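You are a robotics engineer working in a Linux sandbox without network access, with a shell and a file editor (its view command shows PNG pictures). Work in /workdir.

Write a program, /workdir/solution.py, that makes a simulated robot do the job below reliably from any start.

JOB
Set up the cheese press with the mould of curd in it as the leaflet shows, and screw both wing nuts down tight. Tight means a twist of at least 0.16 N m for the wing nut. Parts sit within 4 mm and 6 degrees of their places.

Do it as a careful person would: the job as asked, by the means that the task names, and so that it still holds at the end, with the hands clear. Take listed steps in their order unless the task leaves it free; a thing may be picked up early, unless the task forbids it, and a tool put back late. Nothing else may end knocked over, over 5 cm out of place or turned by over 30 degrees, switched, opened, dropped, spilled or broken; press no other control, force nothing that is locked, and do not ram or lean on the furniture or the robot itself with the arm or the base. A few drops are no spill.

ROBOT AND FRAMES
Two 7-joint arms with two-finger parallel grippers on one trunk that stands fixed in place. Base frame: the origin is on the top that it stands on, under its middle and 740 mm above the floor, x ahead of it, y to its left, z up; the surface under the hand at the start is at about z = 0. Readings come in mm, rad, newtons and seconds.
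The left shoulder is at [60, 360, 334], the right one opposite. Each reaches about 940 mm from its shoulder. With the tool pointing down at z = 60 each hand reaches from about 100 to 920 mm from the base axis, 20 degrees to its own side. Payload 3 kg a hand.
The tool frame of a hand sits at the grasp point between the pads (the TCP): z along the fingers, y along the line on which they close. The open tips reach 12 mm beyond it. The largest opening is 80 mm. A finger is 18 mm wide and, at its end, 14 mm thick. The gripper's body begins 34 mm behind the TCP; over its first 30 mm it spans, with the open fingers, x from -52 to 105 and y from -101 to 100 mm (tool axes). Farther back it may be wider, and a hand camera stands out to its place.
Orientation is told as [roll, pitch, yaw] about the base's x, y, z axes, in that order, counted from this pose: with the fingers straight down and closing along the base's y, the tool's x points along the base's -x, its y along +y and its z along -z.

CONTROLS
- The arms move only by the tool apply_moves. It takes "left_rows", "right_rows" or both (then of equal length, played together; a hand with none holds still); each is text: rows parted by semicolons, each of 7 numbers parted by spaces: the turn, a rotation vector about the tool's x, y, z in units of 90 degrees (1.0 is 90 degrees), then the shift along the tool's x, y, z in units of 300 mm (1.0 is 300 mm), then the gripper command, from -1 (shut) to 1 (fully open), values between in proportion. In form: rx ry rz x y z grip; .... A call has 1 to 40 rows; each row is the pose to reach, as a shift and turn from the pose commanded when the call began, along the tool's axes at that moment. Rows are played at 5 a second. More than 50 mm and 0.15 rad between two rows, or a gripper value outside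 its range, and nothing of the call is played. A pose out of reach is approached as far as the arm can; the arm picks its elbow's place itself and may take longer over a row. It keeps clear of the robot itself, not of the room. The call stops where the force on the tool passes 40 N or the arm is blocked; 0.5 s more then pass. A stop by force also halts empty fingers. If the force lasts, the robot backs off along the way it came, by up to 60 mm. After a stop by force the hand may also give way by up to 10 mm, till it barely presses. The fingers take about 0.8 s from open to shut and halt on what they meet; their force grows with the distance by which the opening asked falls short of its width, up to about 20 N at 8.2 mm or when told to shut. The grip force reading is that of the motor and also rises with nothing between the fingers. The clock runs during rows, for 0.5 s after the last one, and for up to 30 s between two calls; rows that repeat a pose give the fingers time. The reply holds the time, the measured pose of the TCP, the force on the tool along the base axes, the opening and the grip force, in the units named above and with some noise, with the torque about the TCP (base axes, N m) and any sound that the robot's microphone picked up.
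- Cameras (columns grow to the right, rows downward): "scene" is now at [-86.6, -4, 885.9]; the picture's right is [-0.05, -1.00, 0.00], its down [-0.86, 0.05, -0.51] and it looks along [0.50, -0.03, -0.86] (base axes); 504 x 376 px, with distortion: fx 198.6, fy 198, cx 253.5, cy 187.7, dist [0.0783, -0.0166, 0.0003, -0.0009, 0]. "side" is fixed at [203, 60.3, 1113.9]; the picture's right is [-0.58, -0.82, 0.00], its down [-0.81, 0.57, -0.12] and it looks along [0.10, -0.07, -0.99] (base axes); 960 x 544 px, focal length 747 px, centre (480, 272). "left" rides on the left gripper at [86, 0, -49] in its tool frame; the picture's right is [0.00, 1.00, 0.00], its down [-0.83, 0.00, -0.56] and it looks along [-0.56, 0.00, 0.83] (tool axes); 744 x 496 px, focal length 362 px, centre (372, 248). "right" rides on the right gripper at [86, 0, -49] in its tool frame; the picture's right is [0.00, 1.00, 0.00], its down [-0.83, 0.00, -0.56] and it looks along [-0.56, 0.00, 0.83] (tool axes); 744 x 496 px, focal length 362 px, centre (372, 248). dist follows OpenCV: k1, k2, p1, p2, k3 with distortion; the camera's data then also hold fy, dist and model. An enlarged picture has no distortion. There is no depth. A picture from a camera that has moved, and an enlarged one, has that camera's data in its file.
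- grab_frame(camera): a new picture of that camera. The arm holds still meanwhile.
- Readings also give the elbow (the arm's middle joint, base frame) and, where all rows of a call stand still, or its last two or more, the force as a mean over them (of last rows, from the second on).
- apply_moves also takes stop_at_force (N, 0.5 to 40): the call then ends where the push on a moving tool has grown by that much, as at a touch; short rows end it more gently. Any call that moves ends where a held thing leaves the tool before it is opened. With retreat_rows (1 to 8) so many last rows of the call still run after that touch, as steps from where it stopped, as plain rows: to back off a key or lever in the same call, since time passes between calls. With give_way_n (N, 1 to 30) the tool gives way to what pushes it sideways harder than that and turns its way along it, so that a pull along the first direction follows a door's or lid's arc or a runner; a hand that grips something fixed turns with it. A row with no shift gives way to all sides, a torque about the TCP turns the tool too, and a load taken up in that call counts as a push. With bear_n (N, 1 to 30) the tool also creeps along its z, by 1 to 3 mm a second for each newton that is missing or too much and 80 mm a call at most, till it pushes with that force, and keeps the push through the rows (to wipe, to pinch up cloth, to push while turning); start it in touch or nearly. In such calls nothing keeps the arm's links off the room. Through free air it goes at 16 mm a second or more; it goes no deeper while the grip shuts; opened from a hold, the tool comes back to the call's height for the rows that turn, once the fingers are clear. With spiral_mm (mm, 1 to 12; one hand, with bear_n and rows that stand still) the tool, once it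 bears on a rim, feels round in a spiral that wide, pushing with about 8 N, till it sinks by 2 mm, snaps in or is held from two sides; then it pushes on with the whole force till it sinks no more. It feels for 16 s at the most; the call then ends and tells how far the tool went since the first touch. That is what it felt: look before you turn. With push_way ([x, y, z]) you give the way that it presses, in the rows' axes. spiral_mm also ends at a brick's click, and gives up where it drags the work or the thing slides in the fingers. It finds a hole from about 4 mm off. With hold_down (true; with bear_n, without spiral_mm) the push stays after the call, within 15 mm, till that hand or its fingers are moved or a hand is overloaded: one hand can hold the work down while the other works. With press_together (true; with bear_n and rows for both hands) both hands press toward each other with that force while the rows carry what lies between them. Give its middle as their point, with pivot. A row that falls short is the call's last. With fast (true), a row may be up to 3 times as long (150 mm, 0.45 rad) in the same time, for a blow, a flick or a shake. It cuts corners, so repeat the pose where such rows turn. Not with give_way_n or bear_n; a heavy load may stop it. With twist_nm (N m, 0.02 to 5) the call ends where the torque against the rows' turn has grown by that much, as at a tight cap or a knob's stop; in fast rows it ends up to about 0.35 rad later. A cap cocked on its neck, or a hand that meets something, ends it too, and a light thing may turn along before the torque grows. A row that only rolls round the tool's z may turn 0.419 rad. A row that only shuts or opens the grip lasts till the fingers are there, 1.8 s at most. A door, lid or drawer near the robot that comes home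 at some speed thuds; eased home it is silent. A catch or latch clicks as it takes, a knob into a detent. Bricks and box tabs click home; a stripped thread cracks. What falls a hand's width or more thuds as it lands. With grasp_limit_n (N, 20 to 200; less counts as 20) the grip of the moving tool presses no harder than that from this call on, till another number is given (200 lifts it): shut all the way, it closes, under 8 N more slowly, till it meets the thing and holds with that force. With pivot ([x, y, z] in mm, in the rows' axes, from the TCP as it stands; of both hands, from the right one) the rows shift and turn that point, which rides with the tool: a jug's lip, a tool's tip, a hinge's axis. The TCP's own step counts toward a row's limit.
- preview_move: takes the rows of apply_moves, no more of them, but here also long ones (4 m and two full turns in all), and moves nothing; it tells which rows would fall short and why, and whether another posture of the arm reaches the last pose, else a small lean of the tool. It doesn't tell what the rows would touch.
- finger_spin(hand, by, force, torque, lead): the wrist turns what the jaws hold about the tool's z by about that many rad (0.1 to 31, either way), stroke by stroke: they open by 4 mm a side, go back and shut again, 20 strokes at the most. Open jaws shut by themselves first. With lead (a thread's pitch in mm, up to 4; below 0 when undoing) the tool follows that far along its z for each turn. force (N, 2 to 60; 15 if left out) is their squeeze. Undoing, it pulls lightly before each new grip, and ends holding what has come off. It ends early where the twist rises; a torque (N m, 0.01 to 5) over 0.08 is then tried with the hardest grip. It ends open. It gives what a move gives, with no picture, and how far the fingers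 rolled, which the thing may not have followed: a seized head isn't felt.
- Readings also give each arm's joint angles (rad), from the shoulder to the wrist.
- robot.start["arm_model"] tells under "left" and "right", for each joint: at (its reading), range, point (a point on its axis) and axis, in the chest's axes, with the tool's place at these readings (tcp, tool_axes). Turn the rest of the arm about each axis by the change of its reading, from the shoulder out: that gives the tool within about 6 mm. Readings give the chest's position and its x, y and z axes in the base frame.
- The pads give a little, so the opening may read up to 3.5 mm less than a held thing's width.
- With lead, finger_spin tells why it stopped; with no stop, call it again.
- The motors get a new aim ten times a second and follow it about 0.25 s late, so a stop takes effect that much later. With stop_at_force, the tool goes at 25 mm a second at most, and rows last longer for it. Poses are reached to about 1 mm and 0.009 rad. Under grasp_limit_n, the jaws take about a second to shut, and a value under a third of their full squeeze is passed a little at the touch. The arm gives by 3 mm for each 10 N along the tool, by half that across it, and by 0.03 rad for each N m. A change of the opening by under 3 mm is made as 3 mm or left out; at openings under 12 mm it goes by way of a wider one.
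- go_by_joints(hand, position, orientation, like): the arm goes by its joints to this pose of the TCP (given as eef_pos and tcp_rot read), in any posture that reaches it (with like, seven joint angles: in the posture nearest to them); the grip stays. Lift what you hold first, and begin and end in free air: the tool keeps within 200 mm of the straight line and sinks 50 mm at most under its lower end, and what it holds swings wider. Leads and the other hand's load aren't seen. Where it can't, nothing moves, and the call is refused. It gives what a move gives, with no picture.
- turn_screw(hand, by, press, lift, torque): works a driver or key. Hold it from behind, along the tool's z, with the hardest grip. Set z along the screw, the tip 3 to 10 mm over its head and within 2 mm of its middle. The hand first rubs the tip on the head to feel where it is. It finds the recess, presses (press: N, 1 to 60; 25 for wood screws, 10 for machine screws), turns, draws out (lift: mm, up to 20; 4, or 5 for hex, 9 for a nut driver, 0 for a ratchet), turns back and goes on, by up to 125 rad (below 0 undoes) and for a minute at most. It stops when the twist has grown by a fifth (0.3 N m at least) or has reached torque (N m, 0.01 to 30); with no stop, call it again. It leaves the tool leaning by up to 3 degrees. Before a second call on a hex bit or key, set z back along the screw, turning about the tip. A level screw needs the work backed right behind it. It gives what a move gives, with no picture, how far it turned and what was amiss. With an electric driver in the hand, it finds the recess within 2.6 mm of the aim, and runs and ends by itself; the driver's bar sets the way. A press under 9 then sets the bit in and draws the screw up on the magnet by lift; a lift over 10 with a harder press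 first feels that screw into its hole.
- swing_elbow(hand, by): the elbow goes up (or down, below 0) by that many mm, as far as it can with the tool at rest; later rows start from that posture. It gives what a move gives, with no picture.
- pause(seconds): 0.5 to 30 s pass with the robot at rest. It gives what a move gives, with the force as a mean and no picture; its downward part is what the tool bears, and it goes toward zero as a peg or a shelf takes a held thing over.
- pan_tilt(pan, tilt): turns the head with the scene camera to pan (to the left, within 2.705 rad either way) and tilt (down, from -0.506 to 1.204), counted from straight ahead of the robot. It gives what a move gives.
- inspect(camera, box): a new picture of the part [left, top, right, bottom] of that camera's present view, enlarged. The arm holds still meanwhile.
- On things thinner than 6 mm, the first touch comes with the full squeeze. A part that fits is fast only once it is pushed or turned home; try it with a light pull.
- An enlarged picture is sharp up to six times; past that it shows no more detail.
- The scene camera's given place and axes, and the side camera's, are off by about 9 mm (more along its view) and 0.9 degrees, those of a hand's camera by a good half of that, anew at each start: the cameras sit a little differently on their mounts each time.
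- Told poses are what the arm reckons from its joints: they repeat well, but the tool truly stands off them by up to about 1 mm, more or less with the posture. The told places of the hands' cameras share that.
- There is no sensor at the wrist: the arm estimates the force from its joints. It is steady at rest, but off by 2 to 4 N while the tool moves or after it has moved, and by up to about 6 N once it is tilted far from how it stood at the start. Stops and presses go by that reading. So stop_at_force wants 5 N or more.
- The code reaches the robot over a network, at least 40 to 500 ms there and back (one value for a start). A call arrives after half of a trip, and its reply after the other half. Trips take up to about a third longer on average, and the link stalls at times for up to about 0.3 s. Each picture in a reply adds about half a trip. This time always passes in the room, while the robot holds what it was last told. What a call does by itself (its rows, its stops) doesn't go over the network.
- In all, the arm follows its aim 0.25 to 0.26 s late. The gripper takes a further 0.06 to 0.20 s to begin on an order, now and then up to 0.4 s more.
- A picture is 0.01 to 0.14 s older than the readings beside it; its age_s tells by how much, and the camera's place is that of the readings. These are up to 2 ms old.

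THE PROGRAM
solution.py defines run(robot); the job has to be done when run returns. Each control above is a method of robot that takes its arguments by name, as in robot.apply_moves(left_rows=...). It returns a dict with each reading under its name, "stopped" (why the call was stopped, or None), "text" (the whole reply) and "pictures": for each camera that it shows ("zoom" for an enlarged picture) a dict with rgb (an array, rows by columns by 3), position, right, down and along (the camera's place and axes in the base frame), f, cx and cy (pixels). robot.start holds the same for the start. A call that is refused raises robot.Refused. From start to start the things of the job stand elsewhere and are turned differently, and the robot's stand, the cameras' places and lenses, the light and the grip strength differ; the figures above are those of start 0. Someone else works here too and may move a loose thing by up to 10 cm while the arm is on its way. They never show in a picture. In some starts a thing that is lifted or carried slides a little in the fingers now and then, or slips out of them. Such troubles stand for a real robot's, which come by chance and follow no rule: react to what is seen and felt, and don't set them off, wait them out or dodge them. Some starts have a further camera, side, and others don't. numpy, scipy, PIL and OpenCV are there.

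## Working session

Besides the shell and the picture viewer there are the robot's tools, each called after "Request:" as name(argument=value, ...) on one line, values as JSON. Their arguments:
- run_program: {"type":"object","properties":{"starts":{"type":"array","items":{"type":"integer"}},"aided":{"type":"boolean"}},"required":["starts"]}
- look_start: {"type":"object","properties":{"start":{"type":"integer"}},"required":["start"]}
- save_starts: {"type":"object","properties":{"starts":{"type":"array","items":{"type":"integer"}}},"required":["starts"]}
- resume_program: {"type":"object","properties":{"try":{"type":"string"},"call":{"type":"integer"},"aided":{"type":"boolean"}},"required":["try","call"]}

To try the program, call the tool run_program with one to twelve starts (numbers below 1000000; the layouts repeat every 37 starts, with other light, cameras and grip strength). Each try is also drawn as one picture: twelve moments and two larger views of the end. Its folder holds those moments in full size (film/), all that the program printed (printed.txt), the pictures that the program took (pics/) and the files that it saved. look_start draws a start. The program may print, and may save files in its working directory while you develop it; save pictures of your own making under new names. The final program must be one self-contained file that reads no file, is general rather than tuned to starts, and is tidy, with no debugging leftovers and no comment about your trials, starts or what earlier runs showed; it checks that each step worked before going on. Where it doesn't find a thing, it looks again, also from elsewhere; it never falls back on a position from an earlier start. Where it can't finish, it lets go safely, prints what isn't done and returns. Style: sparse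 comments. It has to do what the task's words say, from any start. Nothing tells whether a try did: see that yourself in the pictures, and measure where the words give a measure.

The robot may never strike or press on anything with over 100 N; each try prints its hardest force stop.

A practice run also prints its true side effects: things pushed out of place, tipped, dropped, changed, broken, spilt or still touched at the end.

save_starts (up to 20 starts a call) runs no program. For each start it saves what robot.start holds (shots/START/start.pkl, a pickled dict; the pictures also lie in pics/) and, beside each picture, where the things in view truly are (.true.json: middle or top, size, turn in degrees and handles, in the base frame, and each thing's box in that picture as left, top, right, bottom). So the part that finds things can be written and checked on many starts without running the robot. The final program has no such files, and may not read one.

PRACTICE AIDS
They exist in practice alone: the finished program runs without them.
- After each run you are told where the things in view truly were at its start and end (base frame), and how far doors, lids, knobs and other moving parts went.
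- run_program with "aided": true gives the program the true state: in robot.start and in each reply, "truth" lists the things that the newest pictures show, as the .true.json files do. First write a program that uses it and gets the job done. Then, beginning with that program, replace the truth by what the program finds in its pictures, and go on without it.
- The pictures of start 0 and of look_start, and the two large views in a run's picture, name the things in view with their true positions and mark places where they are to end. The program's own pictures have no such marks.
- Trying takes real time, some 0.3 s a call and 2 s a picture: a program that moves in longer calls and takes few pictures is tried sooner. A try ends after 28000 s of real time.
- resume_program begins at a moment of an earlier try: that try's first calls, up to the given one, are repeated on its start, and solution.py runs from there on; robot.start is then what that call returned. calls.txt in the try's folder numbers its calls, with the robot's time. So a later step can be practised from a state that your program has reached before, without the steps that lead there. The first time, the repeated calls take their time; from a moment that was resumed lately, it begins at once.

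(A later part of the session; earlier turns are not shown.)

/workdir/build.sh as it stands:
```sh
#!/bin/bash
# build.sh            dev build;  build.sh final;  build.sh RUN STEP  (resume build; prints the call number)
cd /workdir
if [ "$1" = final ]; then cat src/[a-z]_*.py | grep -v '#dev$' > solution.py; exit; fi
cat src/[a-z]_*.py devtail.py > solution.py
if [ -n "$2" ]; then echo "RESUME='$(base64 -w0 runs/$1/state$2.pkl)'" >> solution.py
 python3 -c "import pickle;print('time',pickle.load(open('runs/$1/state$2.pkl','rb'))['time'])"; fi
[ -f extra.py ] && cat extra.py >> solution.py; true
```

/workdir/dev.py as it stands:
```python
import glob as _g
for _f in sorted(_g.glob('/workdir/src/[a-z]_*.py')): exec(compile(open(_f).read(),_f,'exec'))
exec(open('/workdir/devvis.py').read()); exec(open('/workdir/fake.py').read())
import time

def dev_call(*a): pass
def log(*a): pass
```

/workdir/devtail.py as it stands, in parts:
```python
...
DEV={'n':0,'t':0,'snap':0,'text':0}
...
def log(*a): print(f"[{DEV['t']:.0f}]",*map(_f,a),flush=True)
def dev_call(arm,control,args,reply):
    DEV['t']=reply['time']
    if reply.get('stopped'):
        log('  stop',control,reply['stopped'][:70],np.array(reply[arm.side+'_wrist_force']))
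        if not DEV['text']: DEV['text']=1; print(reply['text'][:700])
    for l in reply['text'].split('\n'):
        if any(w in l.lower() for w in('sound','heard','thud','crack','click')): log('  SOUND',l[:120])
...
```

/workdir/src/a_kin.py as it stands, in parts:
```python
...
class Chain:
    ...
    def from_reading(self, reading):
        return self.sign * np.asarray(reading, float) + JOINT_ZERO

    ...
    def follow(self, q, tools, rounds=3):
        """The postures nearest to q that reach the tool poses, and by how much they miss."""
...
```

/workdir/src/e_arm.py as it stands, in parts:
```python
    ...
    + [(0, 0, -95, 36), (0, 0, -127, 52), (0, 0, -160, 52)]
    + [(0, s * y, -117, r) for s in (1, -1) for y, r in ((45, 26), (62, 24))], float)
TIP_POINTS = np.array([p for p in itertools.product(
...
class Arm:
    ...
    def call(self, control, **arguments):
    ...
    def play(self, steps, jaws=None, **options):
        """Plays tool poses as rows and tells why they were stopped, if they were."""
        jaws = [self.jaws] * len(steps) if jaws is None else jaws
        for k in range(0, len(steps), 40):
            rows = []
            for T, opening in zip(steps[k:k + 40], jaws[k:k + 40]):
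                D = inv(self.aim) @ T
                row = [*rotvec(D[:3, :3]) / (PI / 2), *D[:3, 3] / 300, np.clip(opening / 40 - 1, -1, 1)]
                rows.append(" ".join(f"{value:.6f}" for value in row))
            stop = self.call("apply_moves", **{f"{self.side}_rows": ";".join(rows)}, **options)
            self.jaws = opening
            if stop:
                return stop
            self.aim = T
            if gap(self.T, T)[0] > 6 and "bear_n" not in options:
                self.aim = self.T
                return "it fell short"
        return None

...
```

View /workdir/v/a.png

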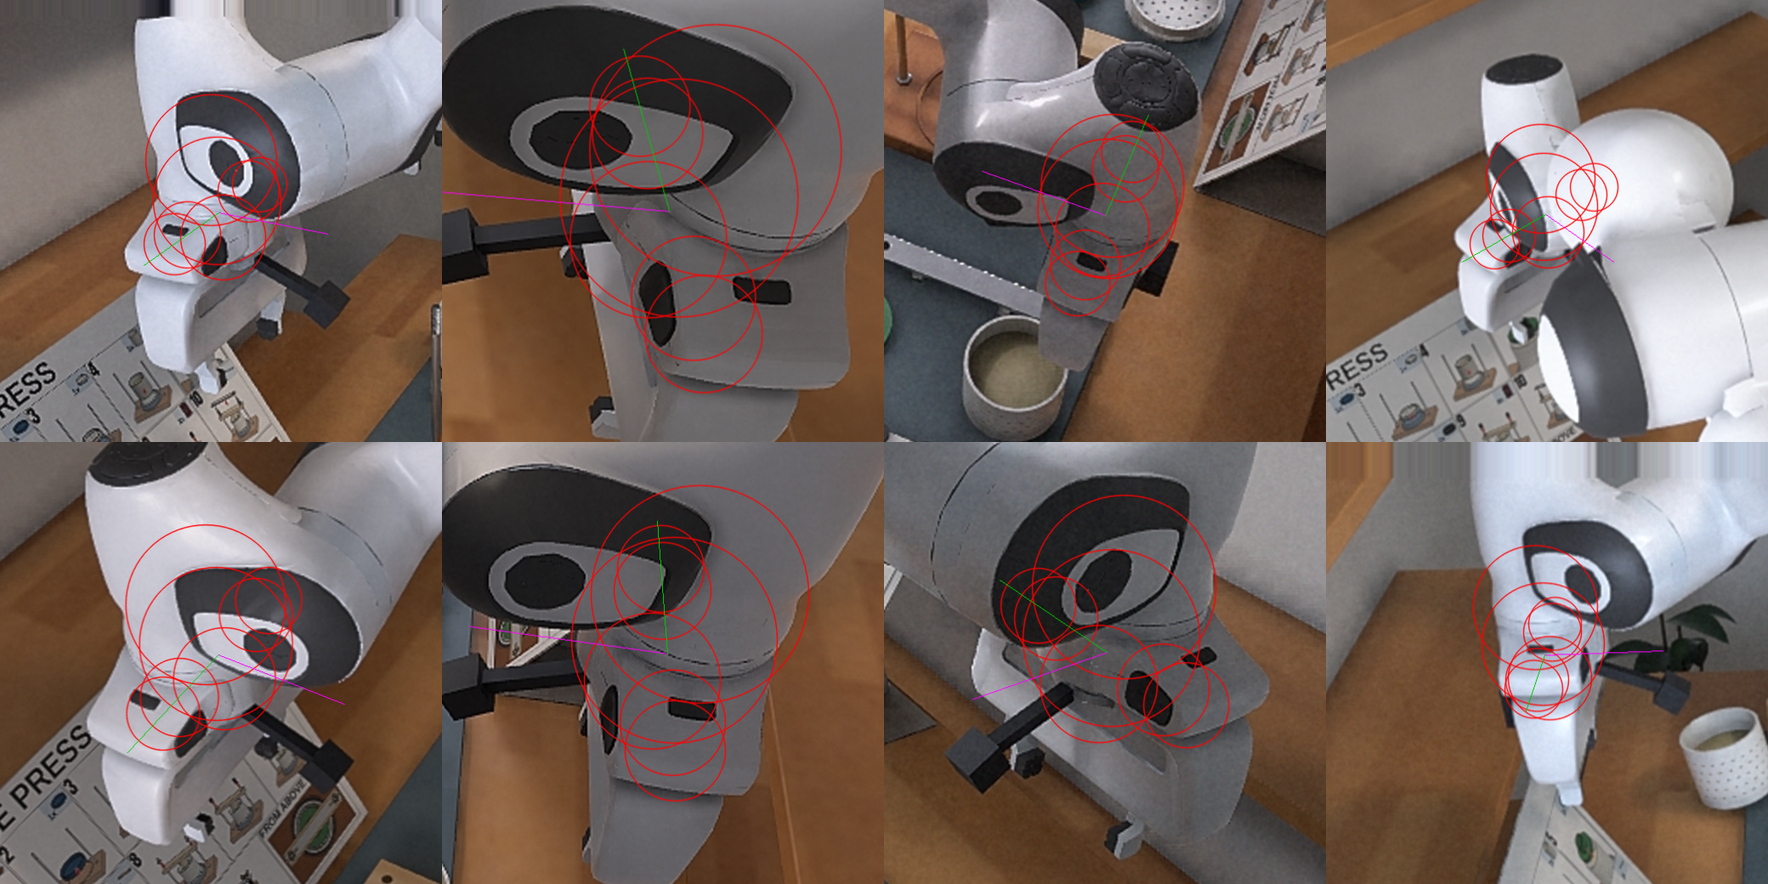

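```bash
cd /workdir; python3 - <<'EOF'
s=open('src/e_arm.py').read()
s=s.replace("    + [(0, s * y, -117, r) for s in (1, -1) for y, r in ((45, 26), (62, 24))], float)","    + [(x, y, -120, 22) for x in (-13, 13) for y in (-70, -48, 48, 70)], float)")
s=s.replace('''            stop = self.call("apply_moves"''','''            dev_predict(self, steps[k:k + 40])  #dev
            stop = self.call("apply_moves"''')
open('src/e_arm.py','w').write(s)
s=open('devtail.py').read()
s=s.replace('''def dev_call(arm,control,args,reply):
    DEV['t']=reply['time']
''','''def dev_predict(arm,steps):
    q=DEV['q0']=arm.q
    for T in steps: q=arm.chain.follow(q,T)[0]
    DEV['q']=q
def dev_call(arm,control,args,reply):
    DEV['t']=reply['time']
    if control=='apply_moves' and not reply.get('stopped') and abs(arm.q-DEV['q']).max()>.05: log('  drift',arm.side,DEV['q0'],'->',DEV['q'],'got',arm.q)
    if control=='go_by_joints' and abs(arm.q-arm.chain.from_reading(args['like'])).max()>.05: log('  posture',arm.side,arm.chain.from_reading(args['like']),'got',arm.q)
''').replace("        if not DEV['text']: DEV['text']=1; print(reply['text'][:700])\n","").replace("np.array(reply[arm.side+'_wrist_force']))","np.array(reply[arm.side+'_wrist_force']),*([] if 'force' in reply['stopped'] else [arm.q]))").replace("reply['stopped'][:70]","reply['stopped'].split('): ')[-1][:50]")
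open('devtail.py','w').write(s)
s=open('dev.py').read()
open('dev.py','w').write(s+"def dev_predict(*a): pass\n")
EOF
cat > rs.sh <<'EOF'
#!/bin/bash
# rs.sh RUN STEP : resume build + call number
t=$(./build.sh $1 $2 | cut -d' ' -f2); awk -v t=$t '$2+0<=t+0.001{n=$1} END{print "call",n}' runs/$1/calls.txt
EOF
chmod +x rs.sh; ./rs.sh 015_start0 1; grep -n -A4 -B2 " 107\." runs/015_start0/calls.txt | head
```

```text
call 67
```

```bash
cd /workdir; sed -n 63,70p runs/015_start0/calls.txt
```

```text
63 100.6 s apply_moves
64 105.3 s apply_moves
65 105.4 s inspect
66 106.8 s apply_moves
67 106.8 s inspect
68 109.1 s go_by_joints
69 111.0 s go_by_joints
70 112.8 s go_by_joints
```

Request:
resume_program(try="015_start0", call=67)

```text
start 0: the program crashed; ended at 148 s after 27 calls; force stops 0; side effects: press grid is still touched; picture: runs/016_start0/film.png
truly, at the start (base frame, mm): cheese press frame middle [318.0, 40.0, 135.0], turned -90.0 degrees; whey dish middle [305.0, 325.0, 24.0], turned -90.0 degrees; drain plate middle [462.0, 325.0, 23.0], turned -90.0 degrees; mould of curd middle [472.0, -225.0, 55.0], turned -90.0 degrees; round follower middle [285.0, -220.0, 26.0], turned -90.0 degrees; pusher block middle [442.0, -374.0, 40.0], turned 29.0 degrees; wooden press bar middle [380.0, 208.0, 31.0], turned 0.0 degrees; metal top bar middle [380.0, -128.0, 26.0], turned 0.0 degrees; thick washer middle [260.0, -320.0, 24.0], turned -90.0 degrees; thick washer middle [366.0, -320.0, 24.0], turned -90.0 degrees; pressure spring middle [194.0, 180.0, 16.0], turned -24.0 degrees; thick washer middle [313.0, -320.0, 24.0], turned -90.0 degrees; thick washer middle [419.0, -320.0, 24.0], turned -90.0 degrees; pressure spring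 middle [336.0, 449.0, 28.0], turned -32.0 degrees; wing nut middle [420.0, 427.0, 24.0], turned -90.0 degrees; wing nut middle [490.0, 427.0, 24.0], turned -90.0 degrees
truly, at the end (base frame, mm): cheese press frame middle [318.0, 40.0, 135.0], turned -90.0 degrees; whey dish middle [319.0, 40.0, 55.0], turned 119.0 degrees; drain plate middle [320.0, 40.0, 96.0], turned 105.0 degrees; mould of curd middle [472.0, -225.0, 55.0], turned -90.0 degrees; round follower middle [285.0, -220.0, 26.0], turned -90.0 degrees; pusher block middle [442.0, -374.0, 40.0], turned 29.0 degrees; wooden press bar middle [380.0, 208.0, 31.0], turned 0.0 degrees; metal top bar middle [380.0, -128.0, 26.0], turned 0.0 degrees; thick washer middle [260.0, -320.0, 24.0], turned -90.0 degrees; thick washer middle [366.0, -320.0, 24.0], turned -90.0 degrees; pressure spring middle [194.0, 180.0, 16.0], turned -24.0 degrees; thick washer middle [313.0, -320.0, 24.0], turned -90.0 degrees; thick washer middle [419.0, -320.0, 24.0], turned -90.0 degrees; pressure spring middle [336.0, 449.0, 28.0], turned -32.0 degrees; wing nut middle [420.0, 427.0, 24.0], turned -90.0 degrees; wing nut middle [490.0, 427.0, 24.0], turned -90.0 degrees
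[107] === STEP 1 drain plate
[118]   posture left [ 1.13 -0.54 -0.83 -2.4  -0.47  2.03  0.15] got [ 1.07 -0.51 -0.78 -2.4  -0.43  2.05  0.12]
[120]   s1 locate 0.64/271 0.50
[122]   s2 locate 0.58/248 0.38
[122] pick drain plate left [462.09 326.22  23.23] tilt 0.00
[130] opening 73.30 73.60
[133]   s3 hold 0.59/166 0.59 0.59 [ 0.26  0.5  -0.12  0.12 -0.45 -0.  ] [ 0.26  0.5  -0.14  0.13 -0.47 -0.  ]
[136]   posture left [ 0.79 -0.47 -1.33 -2.52 -0.67  2.29  1.17] got [ 0.76 -0.42 -1.29 -2.53 -0.61  2.33  1.13]
[138]   s4 press 0.69/217 [ 0.64 -1.34  0.   -0.   -0.    0.28]
[140]   s5 hold 0.55/166 0.55 0.55 [-0.01 -0.05  0.02 -0.   -0.06 -0.  ] [-0.01 -0.05  0.02 -0.   -0.07 -0.  ]
[140]   s6 guide 0.66/459 [ 0.29  0.15  0.98  0.   -0.   -0.  ]
[146]   s7 hold 0.57/166 0.57 0.57 [ 0.04  0.05 -0.07 -0.02 -0.01 -0.  ] [ 0.04  0.05 -0.07 -0.02 -0.01 -0.  ]
[146]   s8 guide 0.59/585 [ 0.27  0.15  0.97  0.   -0.   -0.  ]
[148]   stop apply_moves the arm was blocked (hand on something outside); t [ 1.7 -0.4 -1.9] [ 0.23  0.18 -1.04 -2.67  0.42  2.73  1.42]
Traceback (most recent call last):
  File "solution.py", line 1726, in run
    dev_job(robot).run()  #dev
    ~~~~~~~~~~~~~~~~~~^^
  File "solution.py", line 1722, in run
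    self.do_step(index)
    ~~~~~~~~~~~~^^^^^^^
  File "solution.py", line 1708, in do_step
    return self.install(way.arm, seat)
           ~~~~~~~~~~~~^^^^^^^^^^^^^^^
  File "solution.py", line 1681, in install
    arm.move(tool_at(seat.entry + 10), tool_at(seat.entry + 4), speed=30)
    ~~~~~~~~^^^^^^^^^^^^^^^^^^^^^^^^^^^^^^^^^^^^^^^^^^^^^^^^^^^^^^^^^^^^^
  File "solution.py", line 1159, in move
    raise Setback(f"the {self.side} arm stopped: {stop}")
<run_path>.Setback: the left arm stopped: stopped in row 2 (left hand): the arm was blocked (hand on something outside); the commanded pose is now the measured one
```

```bash
cd /workdir; ls; wc -l src/*; cat build.sh rs.sh; cat src/a_kin.py src/b_shapes.py
```

```text
build.sh
dev.py
devlib.py
devtail.py
devvis.py
dims.py
exp.sh
fake.py
kin0.py
lsstarts.py
meas.py
mont.py
ortho.py
pics
rs.sh
runs
shots
solution.py
sph0.py
src
start0
surveys
v
  191 src/a_kin.py
  224 src/b_shapes.py
   99 src/c_parts.py
  380 src/d_vision.py
  311 src/e_arm.py
  143 src/f_room.py
  154 src/g_plan.py
  224 src/h_job.py
 1726 total
#!/bin/bash
# build.sh            dev build;  build.sh final;  build.sh RUN STEP  (resume build; prints the call number)
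cd /workdir
if [ "$1" = final ]; then cat src/[a-z]_*.py | grep -v '#dev$' > solution.py; exit; fi
cat src/[a-z]_*.py devtail.py > solution.py
if [ -n "$2" ]; then echo "RESUME='$(base64 -w0 runs/$1/state$2.pkl)'" >> solution.py
 python3 -c "import pickle;print('time',pickle.load(open('runs/$1/state$2.pkl','rb'))['time'])"; fi
[ -f extra.py ] && cat extra.py >> solution.py; true
#!/bin/bash
# rs.sh RUN STEP : resume build + call number
t=$(./build.sh $1 $2 | cut -d' ' -f2); awk -v t=$t '$2+0<=t+0.001{n=$1} END{print "call",n}' runs/$1/calls.txt
"""Sets up the cheese press as the leaflet shows and tightens both wing nuts.

Lengths are in mm, poses are 4x4 matrices in the base frame.
"""
import itertools

import cv2
import numpy as np
from scipy import ndimage
from scipy.optimize import least_squares
from scipy.sparse.csgraph import dijkstra
from scipy.spatial.distance import cdist
from scipy.spatial.transform import Rotation

PI = np.pi
EX, EY, EZ = np.eye(3)
DOWN = np.diag([-1.0, 1.0, -1.0])


class Failed(Exception):
    pass


# ---------------------------------------------------------------- geometry

def unit(v):
    v = np.asarray(v, float)
    return v / np.maximum(np.linalg.norm(v, axis=-1, keepdims=True), 1e-12)


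def norm(v):
    return np.linalg.norm(v, axis=-1)


def turn(vector):
    return Rotation.from_rotvec(np.asarray(vector, float)).as_matrix()


def rotvec(R):
    return Rotation.from_matrix(R).as_rotvec()


def pose(p=(0, 0, 0), R=np.eye(3)):
    T = np.eye(4)
    T[:3, :3], T[:3, 3] = R, p
    return T


def spin(axis, angle):
    return pose(R=turn(np.asarray(axis) * angle))


def inv(T):
    return pose(-T[:3, :3].T @ T[:3, 3], T[:3, :3].T)


def moved(T, by):
    return pose(T[:3, 3] + by, T[:3, :3])


def apply(T, points):
    return np.asarray(points, float) @ T[:3, :3].T + T[:3, 3]


def spread(poses, points):
    """Points carried by each of a stack of poses."""
    return points @ poses[..., :3, :3].swapaxes(-1, -2) + poses[..., None, :3, 3]


def axes(z, y):
    z = unit(z)
    x = unit(np.cross(y, z))
    return np.column_stack([x, np.cross(z, x), z])


def heading(angle):
    angle = np.asarray(angle, float)
    return np.stack([np.cos(angle), np.sin(angle), 0 * angle], -1)


def wrap(angle, period=2 * PI):
    return (angle + period / 2) % period - period / 2


def between(A, B, t):
    w = rotvec(A[:3, :3].T @ B[:3, :3])
    return pose(A[:3, 3] + t * (B[:3, 3] - A[:3, 3]), A[:3, :3] @ turn(w * t))


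def gap(A, B):
    return norm(A[:3, 3] - B[:3, 3]), norm(rotvec(A[:3, :3].T @ B[:3, :3]))


# -------------------------------------------------------------- kinematics

LINK_A = [0, 0, 0, 82.5, -82.5, 0, 88]
LINK_D = [0, 0, 316, 0, 384, 0, 0]
LINK_TWIST = [0, -1, 1, 1, -1, 1, 1]
FLANGE = pose((0, 0, 207), np.diag([-1.0, -1.0, 1.0]))
JOINT_SIGN = {"left": np.array([-1, 1, -1, -1, -1, -1, -1.0]),
              "right": np.array([1, 1, 1, -1, 1, -1, 1.0])}
JOINT_ZERO = np.array([0, 0, 0, 0, 0, PI, 0])


def link_step(i, q):
    c, s = np.cos(q), np.sin(q)
    sa = LINK_TWIST[i]
    ca = 1 - abs(sa)
    T = np.zeros(np.shape(q) + (4, 4))
    T[..., 0, 0], T[..., 0, 1], T[..., 0, 3] = c, -s, LINK_A[i]
    T[..., 1, 0], T[..., 1, 1], T[..., 1, 2], T[..., 1, 3] = s * ca, c * ca, -sa, -sa * LINK_D[i]
    T[..., 2, 0], T[..., 2, 1], T[..., 2, 2], T[..., 2, 3] = s * sa, c * sa, ca, ca * LINK_D[i]
    T[..., 3, 3] = 1
    return T


class Chain:
    """Kinematics of one arm."""

    def __init__(self, side, start):
        model = start["arm_model"][side]
        self.sign = JOINT_SIGN[side]
        self.shoulder = np.add(model["point"][0], start["chest position"])
        ends = self.from_reading(np.array(model["range"]).T)
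        self.low, self.high = ends.min(0), ends.max(0)

    def from_reading(self, reading):
        return self.sign * np.asarray(reading, float) + JOINT_ZERO

    def to_reading(self, q):
        return (q - JOINT_ZERO) * self.sign

    def frames(self, q):
        """The seven link frames and the tool frame."""
        T, out = pose(self.shoulder), []
        for i in range(7):
            T = T @ link_step(i, q[..., i])
            out.append(T)
        return out + [T @ FLANGE]

    def tool(self, q):
        return self.frames(q)[-1]

    def slack(self, q):
        return np.minimum(q - self.low, self.high - q).min(-1)

    def postures(self, tools, step=0.12, slack=0.08):
        """All postures for a stack of tool poses, and the index of the pose of each."""
        tools = np.reshape(tools, (-1, 4, 4))
        last = np.arange(self.low[6] + slack, self.high[6] - slack, step)
        T6 = (tools @ inv(FLANGE))[:, None] @ np.linalg.inv(link_step(6, last))
        v = np.einsum("...ji,...j->...i", T6[..., :3, :3], self.shoulder - T6[..., :3, 3])
        a, upper, fore = LINK_A[3], LINK_D[2], LINK_D[4]
        k = complex(upper * fore - a * a, a * (upper + fore))
        c = ((v ** 2).sum(-1) - upper ** 2 - fore ** 2 - 2 * a * a) / (2 * abs(k))
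        q4 = -np.angle(k) - np.arccos(np.clip(c, -1, 1))
        vx = a - upper * np.sin(q4) - a * np.cos(q4)
        vy = a * np.sin(q4) - upper * np.cos(q4) - fore
        i, j = np.nonzero((abs(c) < 1) & (abs(v[..., 2]) < vx) & (q4 > self.low[3] + slack))
        v, q4, vx, vy, T6 = v[i, j], q4[i, j], vx[i, j], vy[i, j], T6[i, j]
        first = np.arcsin(v[:, 2] / vx)
        found = []
        for q5 in (first, wrap(PI - first)):
            q6 = np.arctan2(vy, vx * np.cos(q5)) - np.arctan2(v[:, 1], v[:, 0])
            q6 = wrap(q6 - 1.9) + 1.9
            lower = (link_step(3, q4) @ link_step(4, q5) @ link_step(5, q6))[:, :3, :3]
            R = T6[:, :3, :3] @ lower.transpose(0, 2, 1)
            for s in (1, -1):
                found.append(np.column_stack([
                    np.arctan2(s * R[:, 1, 2], s * R[:, 0, 2]), s * np.arccos(np.clip(R[:, 2, 2], -1, 1)),
                    np.arctan2(s * R[:, 2, 1], -s * R[:, 2, 0]), q4, q5, q6, last[j]]))
        q, index = np.concatenate(found), np.tile(i, 4)
        ok = self.slack(q) >= slack
        return q[ok], index[ok]

    def jacobian(self, q):
        frames = self.frames(q)
        z = np.stack([T[..., :3, 2] for T in frames[:7]], -2)
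        arm = frames[7][..., None, :3, 3] - np.stack([T[..., :3, 3] for T in frames[:7]], -2)
        return np.concatenate([np.cross(z, arm) / 1000, z], -1).swapaxes(-1, -2), frames[7]

    def follow(self, q, tools, rounds=3):
        """The postures nearest to q that reach the tool poses, and by how much they miss."""
        for k in range(rounds + 1):
            J, T = self.jacobian(q)
            swing = np.cross(T[..., :3, :3], tools[..., :3, :3], axis=-2).sum(-1) / 2
            error = np.concatenate([(tools[..., :3, 3] - T[..., :3, 3]) / 1000, swing], -1)
            if k == rounds:
                return q, norm(error) * 1000
            Jt = J.swapaxes(-1, -2)
            q = q + (Jt @ np.linalg.solve(J @ Jt + 1e-5 * np.eye(6), error[..., None]))[..., 0]


# ------------------------------------------------------------------ shapes

class Solid:
    """A convex outline drawn out from z0 to z1, with round holes (x, y, radius) through it."""

    def __init__(self, z0, z1, holes=(), frame=None):
        self.z0, self.z1, self.holes, self.frame = z0, z1, holes, frame
        self.back = None if frame is None else inv(frame)

    def local(self, points):
        return points if self.frame is None else apply(self.back, points)

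    def distance(self, points):
        P = self.local(points)
        a = self.flat_distance(P[..., :2])
        for x, y, r in self.holes:
            a = np.maximum(a, r - np.hypot(P[..., 0] - x, P[..., 1] - y))
        b = np.maximum(self.z0 - P[..., 2], P[..., 2] - self.z1)
        return np.minimum(np.maximum(a, b), 0) + np.hypot(np.maximum(a, 0), np.maximum(b, 0))

    def pierced(self, points, eye):
        """How far each line of sight from a point to the eye runs inside the solid."""
        P = self.local(points)
        D = self.local(eye) - P
        length = norm(D)
        D = D / length[:, None] + 1e-9
        a, b = (self.z0 - P[:, 2]) / D[:, 2], (self.z1 - P[:, 2]) / D[:, 2]
        near, far = self.flat_span(P[:, :2], D[:, :2])
        near = np.maximum(np.maximum(near, np.minimum(a, b)), 0)
        far = np.minimum(np.minimum(far, np.maximum(a, b)), length)
        inside = np.maximum(far - near, 0)
        for x, y, r in self.holes:
            a, b = circle_span(P[:, :2] - (x, y), D[:, :2], r)
            inside -= np.maximum(np.minimum(far, b) - np.maximum(near, a), 0)
        return inside

    def edges(self, eye, spacing):
        """Points and tangents of all edges and outlines, as seen from the eye."""
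        found = self.own_edges(self.local(eye), spacing)
        for x, y, r in self.holes:
            found += [circle_edge(x, y, z, r, spacing) for z in (self.z0, self.z1)]
        P, D = (np.concatenate(a) for a in zip(*found))
        return (P, D) if self.frame is None else (apply(self.frame, P), D @ self.frame[:3, :3].T)

    def corners(self):
        P = np.array([(x, y, z) for x, y in self.outline for z in (self.z0, self.z1)])
        return P if self.frame is None else apply(self.frame, P)


def circle_span(P, D, radius):
    a, b = (D ** 2).sum(1), (P * D).sum(1)
    root = np.sqrt(np.maximum(b * b - a * ((P ** 2).sum(1) - radius ** 2), 0))
    return (-b - root) / a, (-b + root) / a


def circle_edge(x, y, z, radius, spacing):
    angle = np.linspace(0, 2 * PI, max(int(2 * PI * radius / spacing), 14), endpoint=False)
    return heading(angle) * radius + (x, y, z), heading(angle + PI / 2)


def line_edge(a, b, spacing):
    a, b = np.asarray(a, float), np.asarray(b, float)
    n = max(int(norm(b - a) / spacing), 1)
    return a + np.outer((np.arange(n) + 0.5) / n, b - a), np.tile(unit(b - a), (n, 1))


class Cylinder(Solid):
    def __init__(self, radius, z0, z1, bore=0, at=(0, 0)):
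        super().__init__(z0, z1, [(*at, bore)] if bore else [])
        self.radius, self.at = radius, np.array(at, float)
        self.outline = heading(np.arange(16) * PI / 8)[:, :2] * radius + at

    def flat_distance(self, P):
        return norm(P - self.at) - self.radius

    def flat_span(self, P, D):
        return circle_span(P - self.at, D, self.radius - 0.02)

    def own_edges(self, eye, spacing):
        found = [circle_edge(*self.at, z, self.radius, spacing) for z in (self.z0, self.z1)]
        v = eye[:2] - self.at
        if norm(v) > self.radius and self.z1 - self.z0 > 2:
            for side in (1, -1):
                p = self.at + self.radius * heading(
                    np.arctan2(v[1], v[0]) + side * np.arccos(self.radius / norm(v)))[:2]
                found.append(line_edge((*p, self.z0), (*p, self.z1), spacing))
        return found


class Prism(Solid):
    def __init__(self, outline, z0, z1, holes=(), frame=None):
        super().__init__(z0, z1, holes, frame)
        self.outline = np.array(outline, float)
        side = unit(np.roll(self.outline, -1, 0) - self.outline)
        self.normals = np.column_stack([side[:, 1], -side[:, 0]])
        self.offsets = (self.normals * self.outline).sum(1)

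    def flat_distance(self, P):
        return (P @ self.normals.T - self.offsets).max(-1)

    def flat_span(self, P, D):
        rate = D @ self.normals.T
        t = (self.offsets - 0.01 - P @ self.normals.T) / rate
        return np.where(rate < 0, t, -np.inf).max(1), np.where(rate > 0, t, np.inf).min(1)

    def own_edges(self, eye, spacing):
        found = []
        for a, b in zip(self.outline, np.roll(self.outline, -1, 0)):
            found += [line_edge((*a, z), (*b, z), spacing) for z in (self.z0, self.z1)]
            found.append(line_edge((*a, self.z0), (*a, self.z1), spacing))
        return found


class Coil(Cylinder):
    """A coil spring: a tube to the touch, a wound wire to the eye."""

    def __init__(self, radius, wire, height, turns):
        super().__init__(radius + wire, 0, height, radius - wire)
        t = np.linspace(0, 1, 36 * int(turns))
        self.wire = wire
        self.line = heading(2 * PI * turns * t) * radius + np.outer(wire + (height - 2 * wire) * t, EZ)
        self.core = Balls(self.line, np.full(len(t), 0.85 * wire))

    def pierced(self, points, eye):
        return self.core.hides(points, eye) * 1.0

    def edges(self, eye, spacing):
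        skip = max(int(spacing / norm(self.line[1] - self.line[0])), 1)
        P, D = self.line[::skip], unit(np.gradient(self.line, axis=0))[::skip]
        side = unit(np.cross(D, P - eye)) * self.wire
        return np.vstack([P + side, P - side]), np.vstack([D, D])


def box(x0, x1, y0, y1, z0, z1, holes=()):
    return Prism([(x0, y0), (x1, y0), (x1, y1), (x0, y1)], z0, z1, holes)


class Model:
    """A rigid body made of solids."""

    def __init__(self, solids):
        self.solids = solids
        self.corners = np.concatenate([s.corners() for s in solids])
        self.low, self.high = self.corners.min(0), self.corners.max(0)
        self.middle = (self.low + self.high) / 2
        self.reach = norm(self.corners - self.middle).max()
        self.height = self.low[2] + self.high[2]

    def distance(self, points):
        return np.min([s.distance(points) for s in self.solids], 0)

    def hides(self, points, eye):
        return sum(s.pierced(points, eye) for s in self.solids) > 0.25

    def edges(self, eye, spacing):
        P, D = (np.concatenate(a) for a in zip(*[s.edges(eye, spacing) for s in self.solids]))
        seen = ~self.hides(P, eye)
        return P[seen], D[seen]


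class Thing:
    """A model at a pose. It can serve as a solid of a larger model."""

    def __init__(self, model, T=np.eye(4)):
        self.model, self.T, self.back = model, T, inv(T)
        self.middle = apply(T, model.middle)
        self.low, self.high = self.corners().min(0), self.corners().max(0)

    def corners(self):
        return apply(self.T, self.model.corners)

    def distance(self, points):
        return self.model.distance(apply(self.back, points))

    def pierced(self, points, eye):
        sight, off = points.mean(0) - eye, self.middle - eye
        nearest = unit(sight) * np.clip(off @ unit(sight), 0, norm(sight))
        if norm(off - nearest) > self.model.reach + norm(points - points.mean(0)).max():
            return np.zeros(len(points))
        return self.model.hides(apply(self.back, points), apply(self.back, eye)) * 1.0

    def hides(self, points, eye):
        return self.pierced(points, eye) > 0

    def edges(self, eye, spacing):
        P, D = self.model.edges(apply(self.back, eye), spacing)
        return apply(self.T, P), D @ self.T[:3, :3].T

    def carried(self, T):
        return Thing(self.model, T @ self.T)


class Balls:
    """A body made of spheres."""

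    def __init__(self, centres, radii):
        self.centres, self.radii = centres, radii
        self.low, self.high = (centres - radii[:, None]).min(0), (centres + radii[:, None]).max(0)

    def distance(self, points):
        return (cdist(points, self.centres) - self.radii).min(1)

    def hides(self, points, eye):
        way, off = unit(eye - points), self.centres - eye
        ahead = -way @ off.T
        return ((ahead > 0) & (ahead < norm(points - eye)[:, None])
                & ((off ** 2).sum(1) - ahead ** 2 < self.radii ** 2)).any(1)


def clearance(obstacles, centres, radii, enough=40):
    """The least gap between any obstacle and each set of spheres."""
    points = centres.reshape(-1, 3)
    radii = np.broadcast_to(radii, centres.shape[:-1]).ravel()
    gaps = np.full(len(points), float(enough))
    low, high = (points - (radii + enough)[:, None]).T, (points + (radii + enough)[:, None]).T
    for thing in obstacles:
        near = np.arange(len(points))
        for k in (2, 1, 0):
            near = near[(low[k, near] < thing.high[k]) & (high[k, near] > thing.low[k])]
        if len(near):
            gaps[near] = np.minimum(gaps[near], thing.distance(points[near]) - radii[near])
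    return gaps.reshape(centres.shape[:-1]).min(-1)
```

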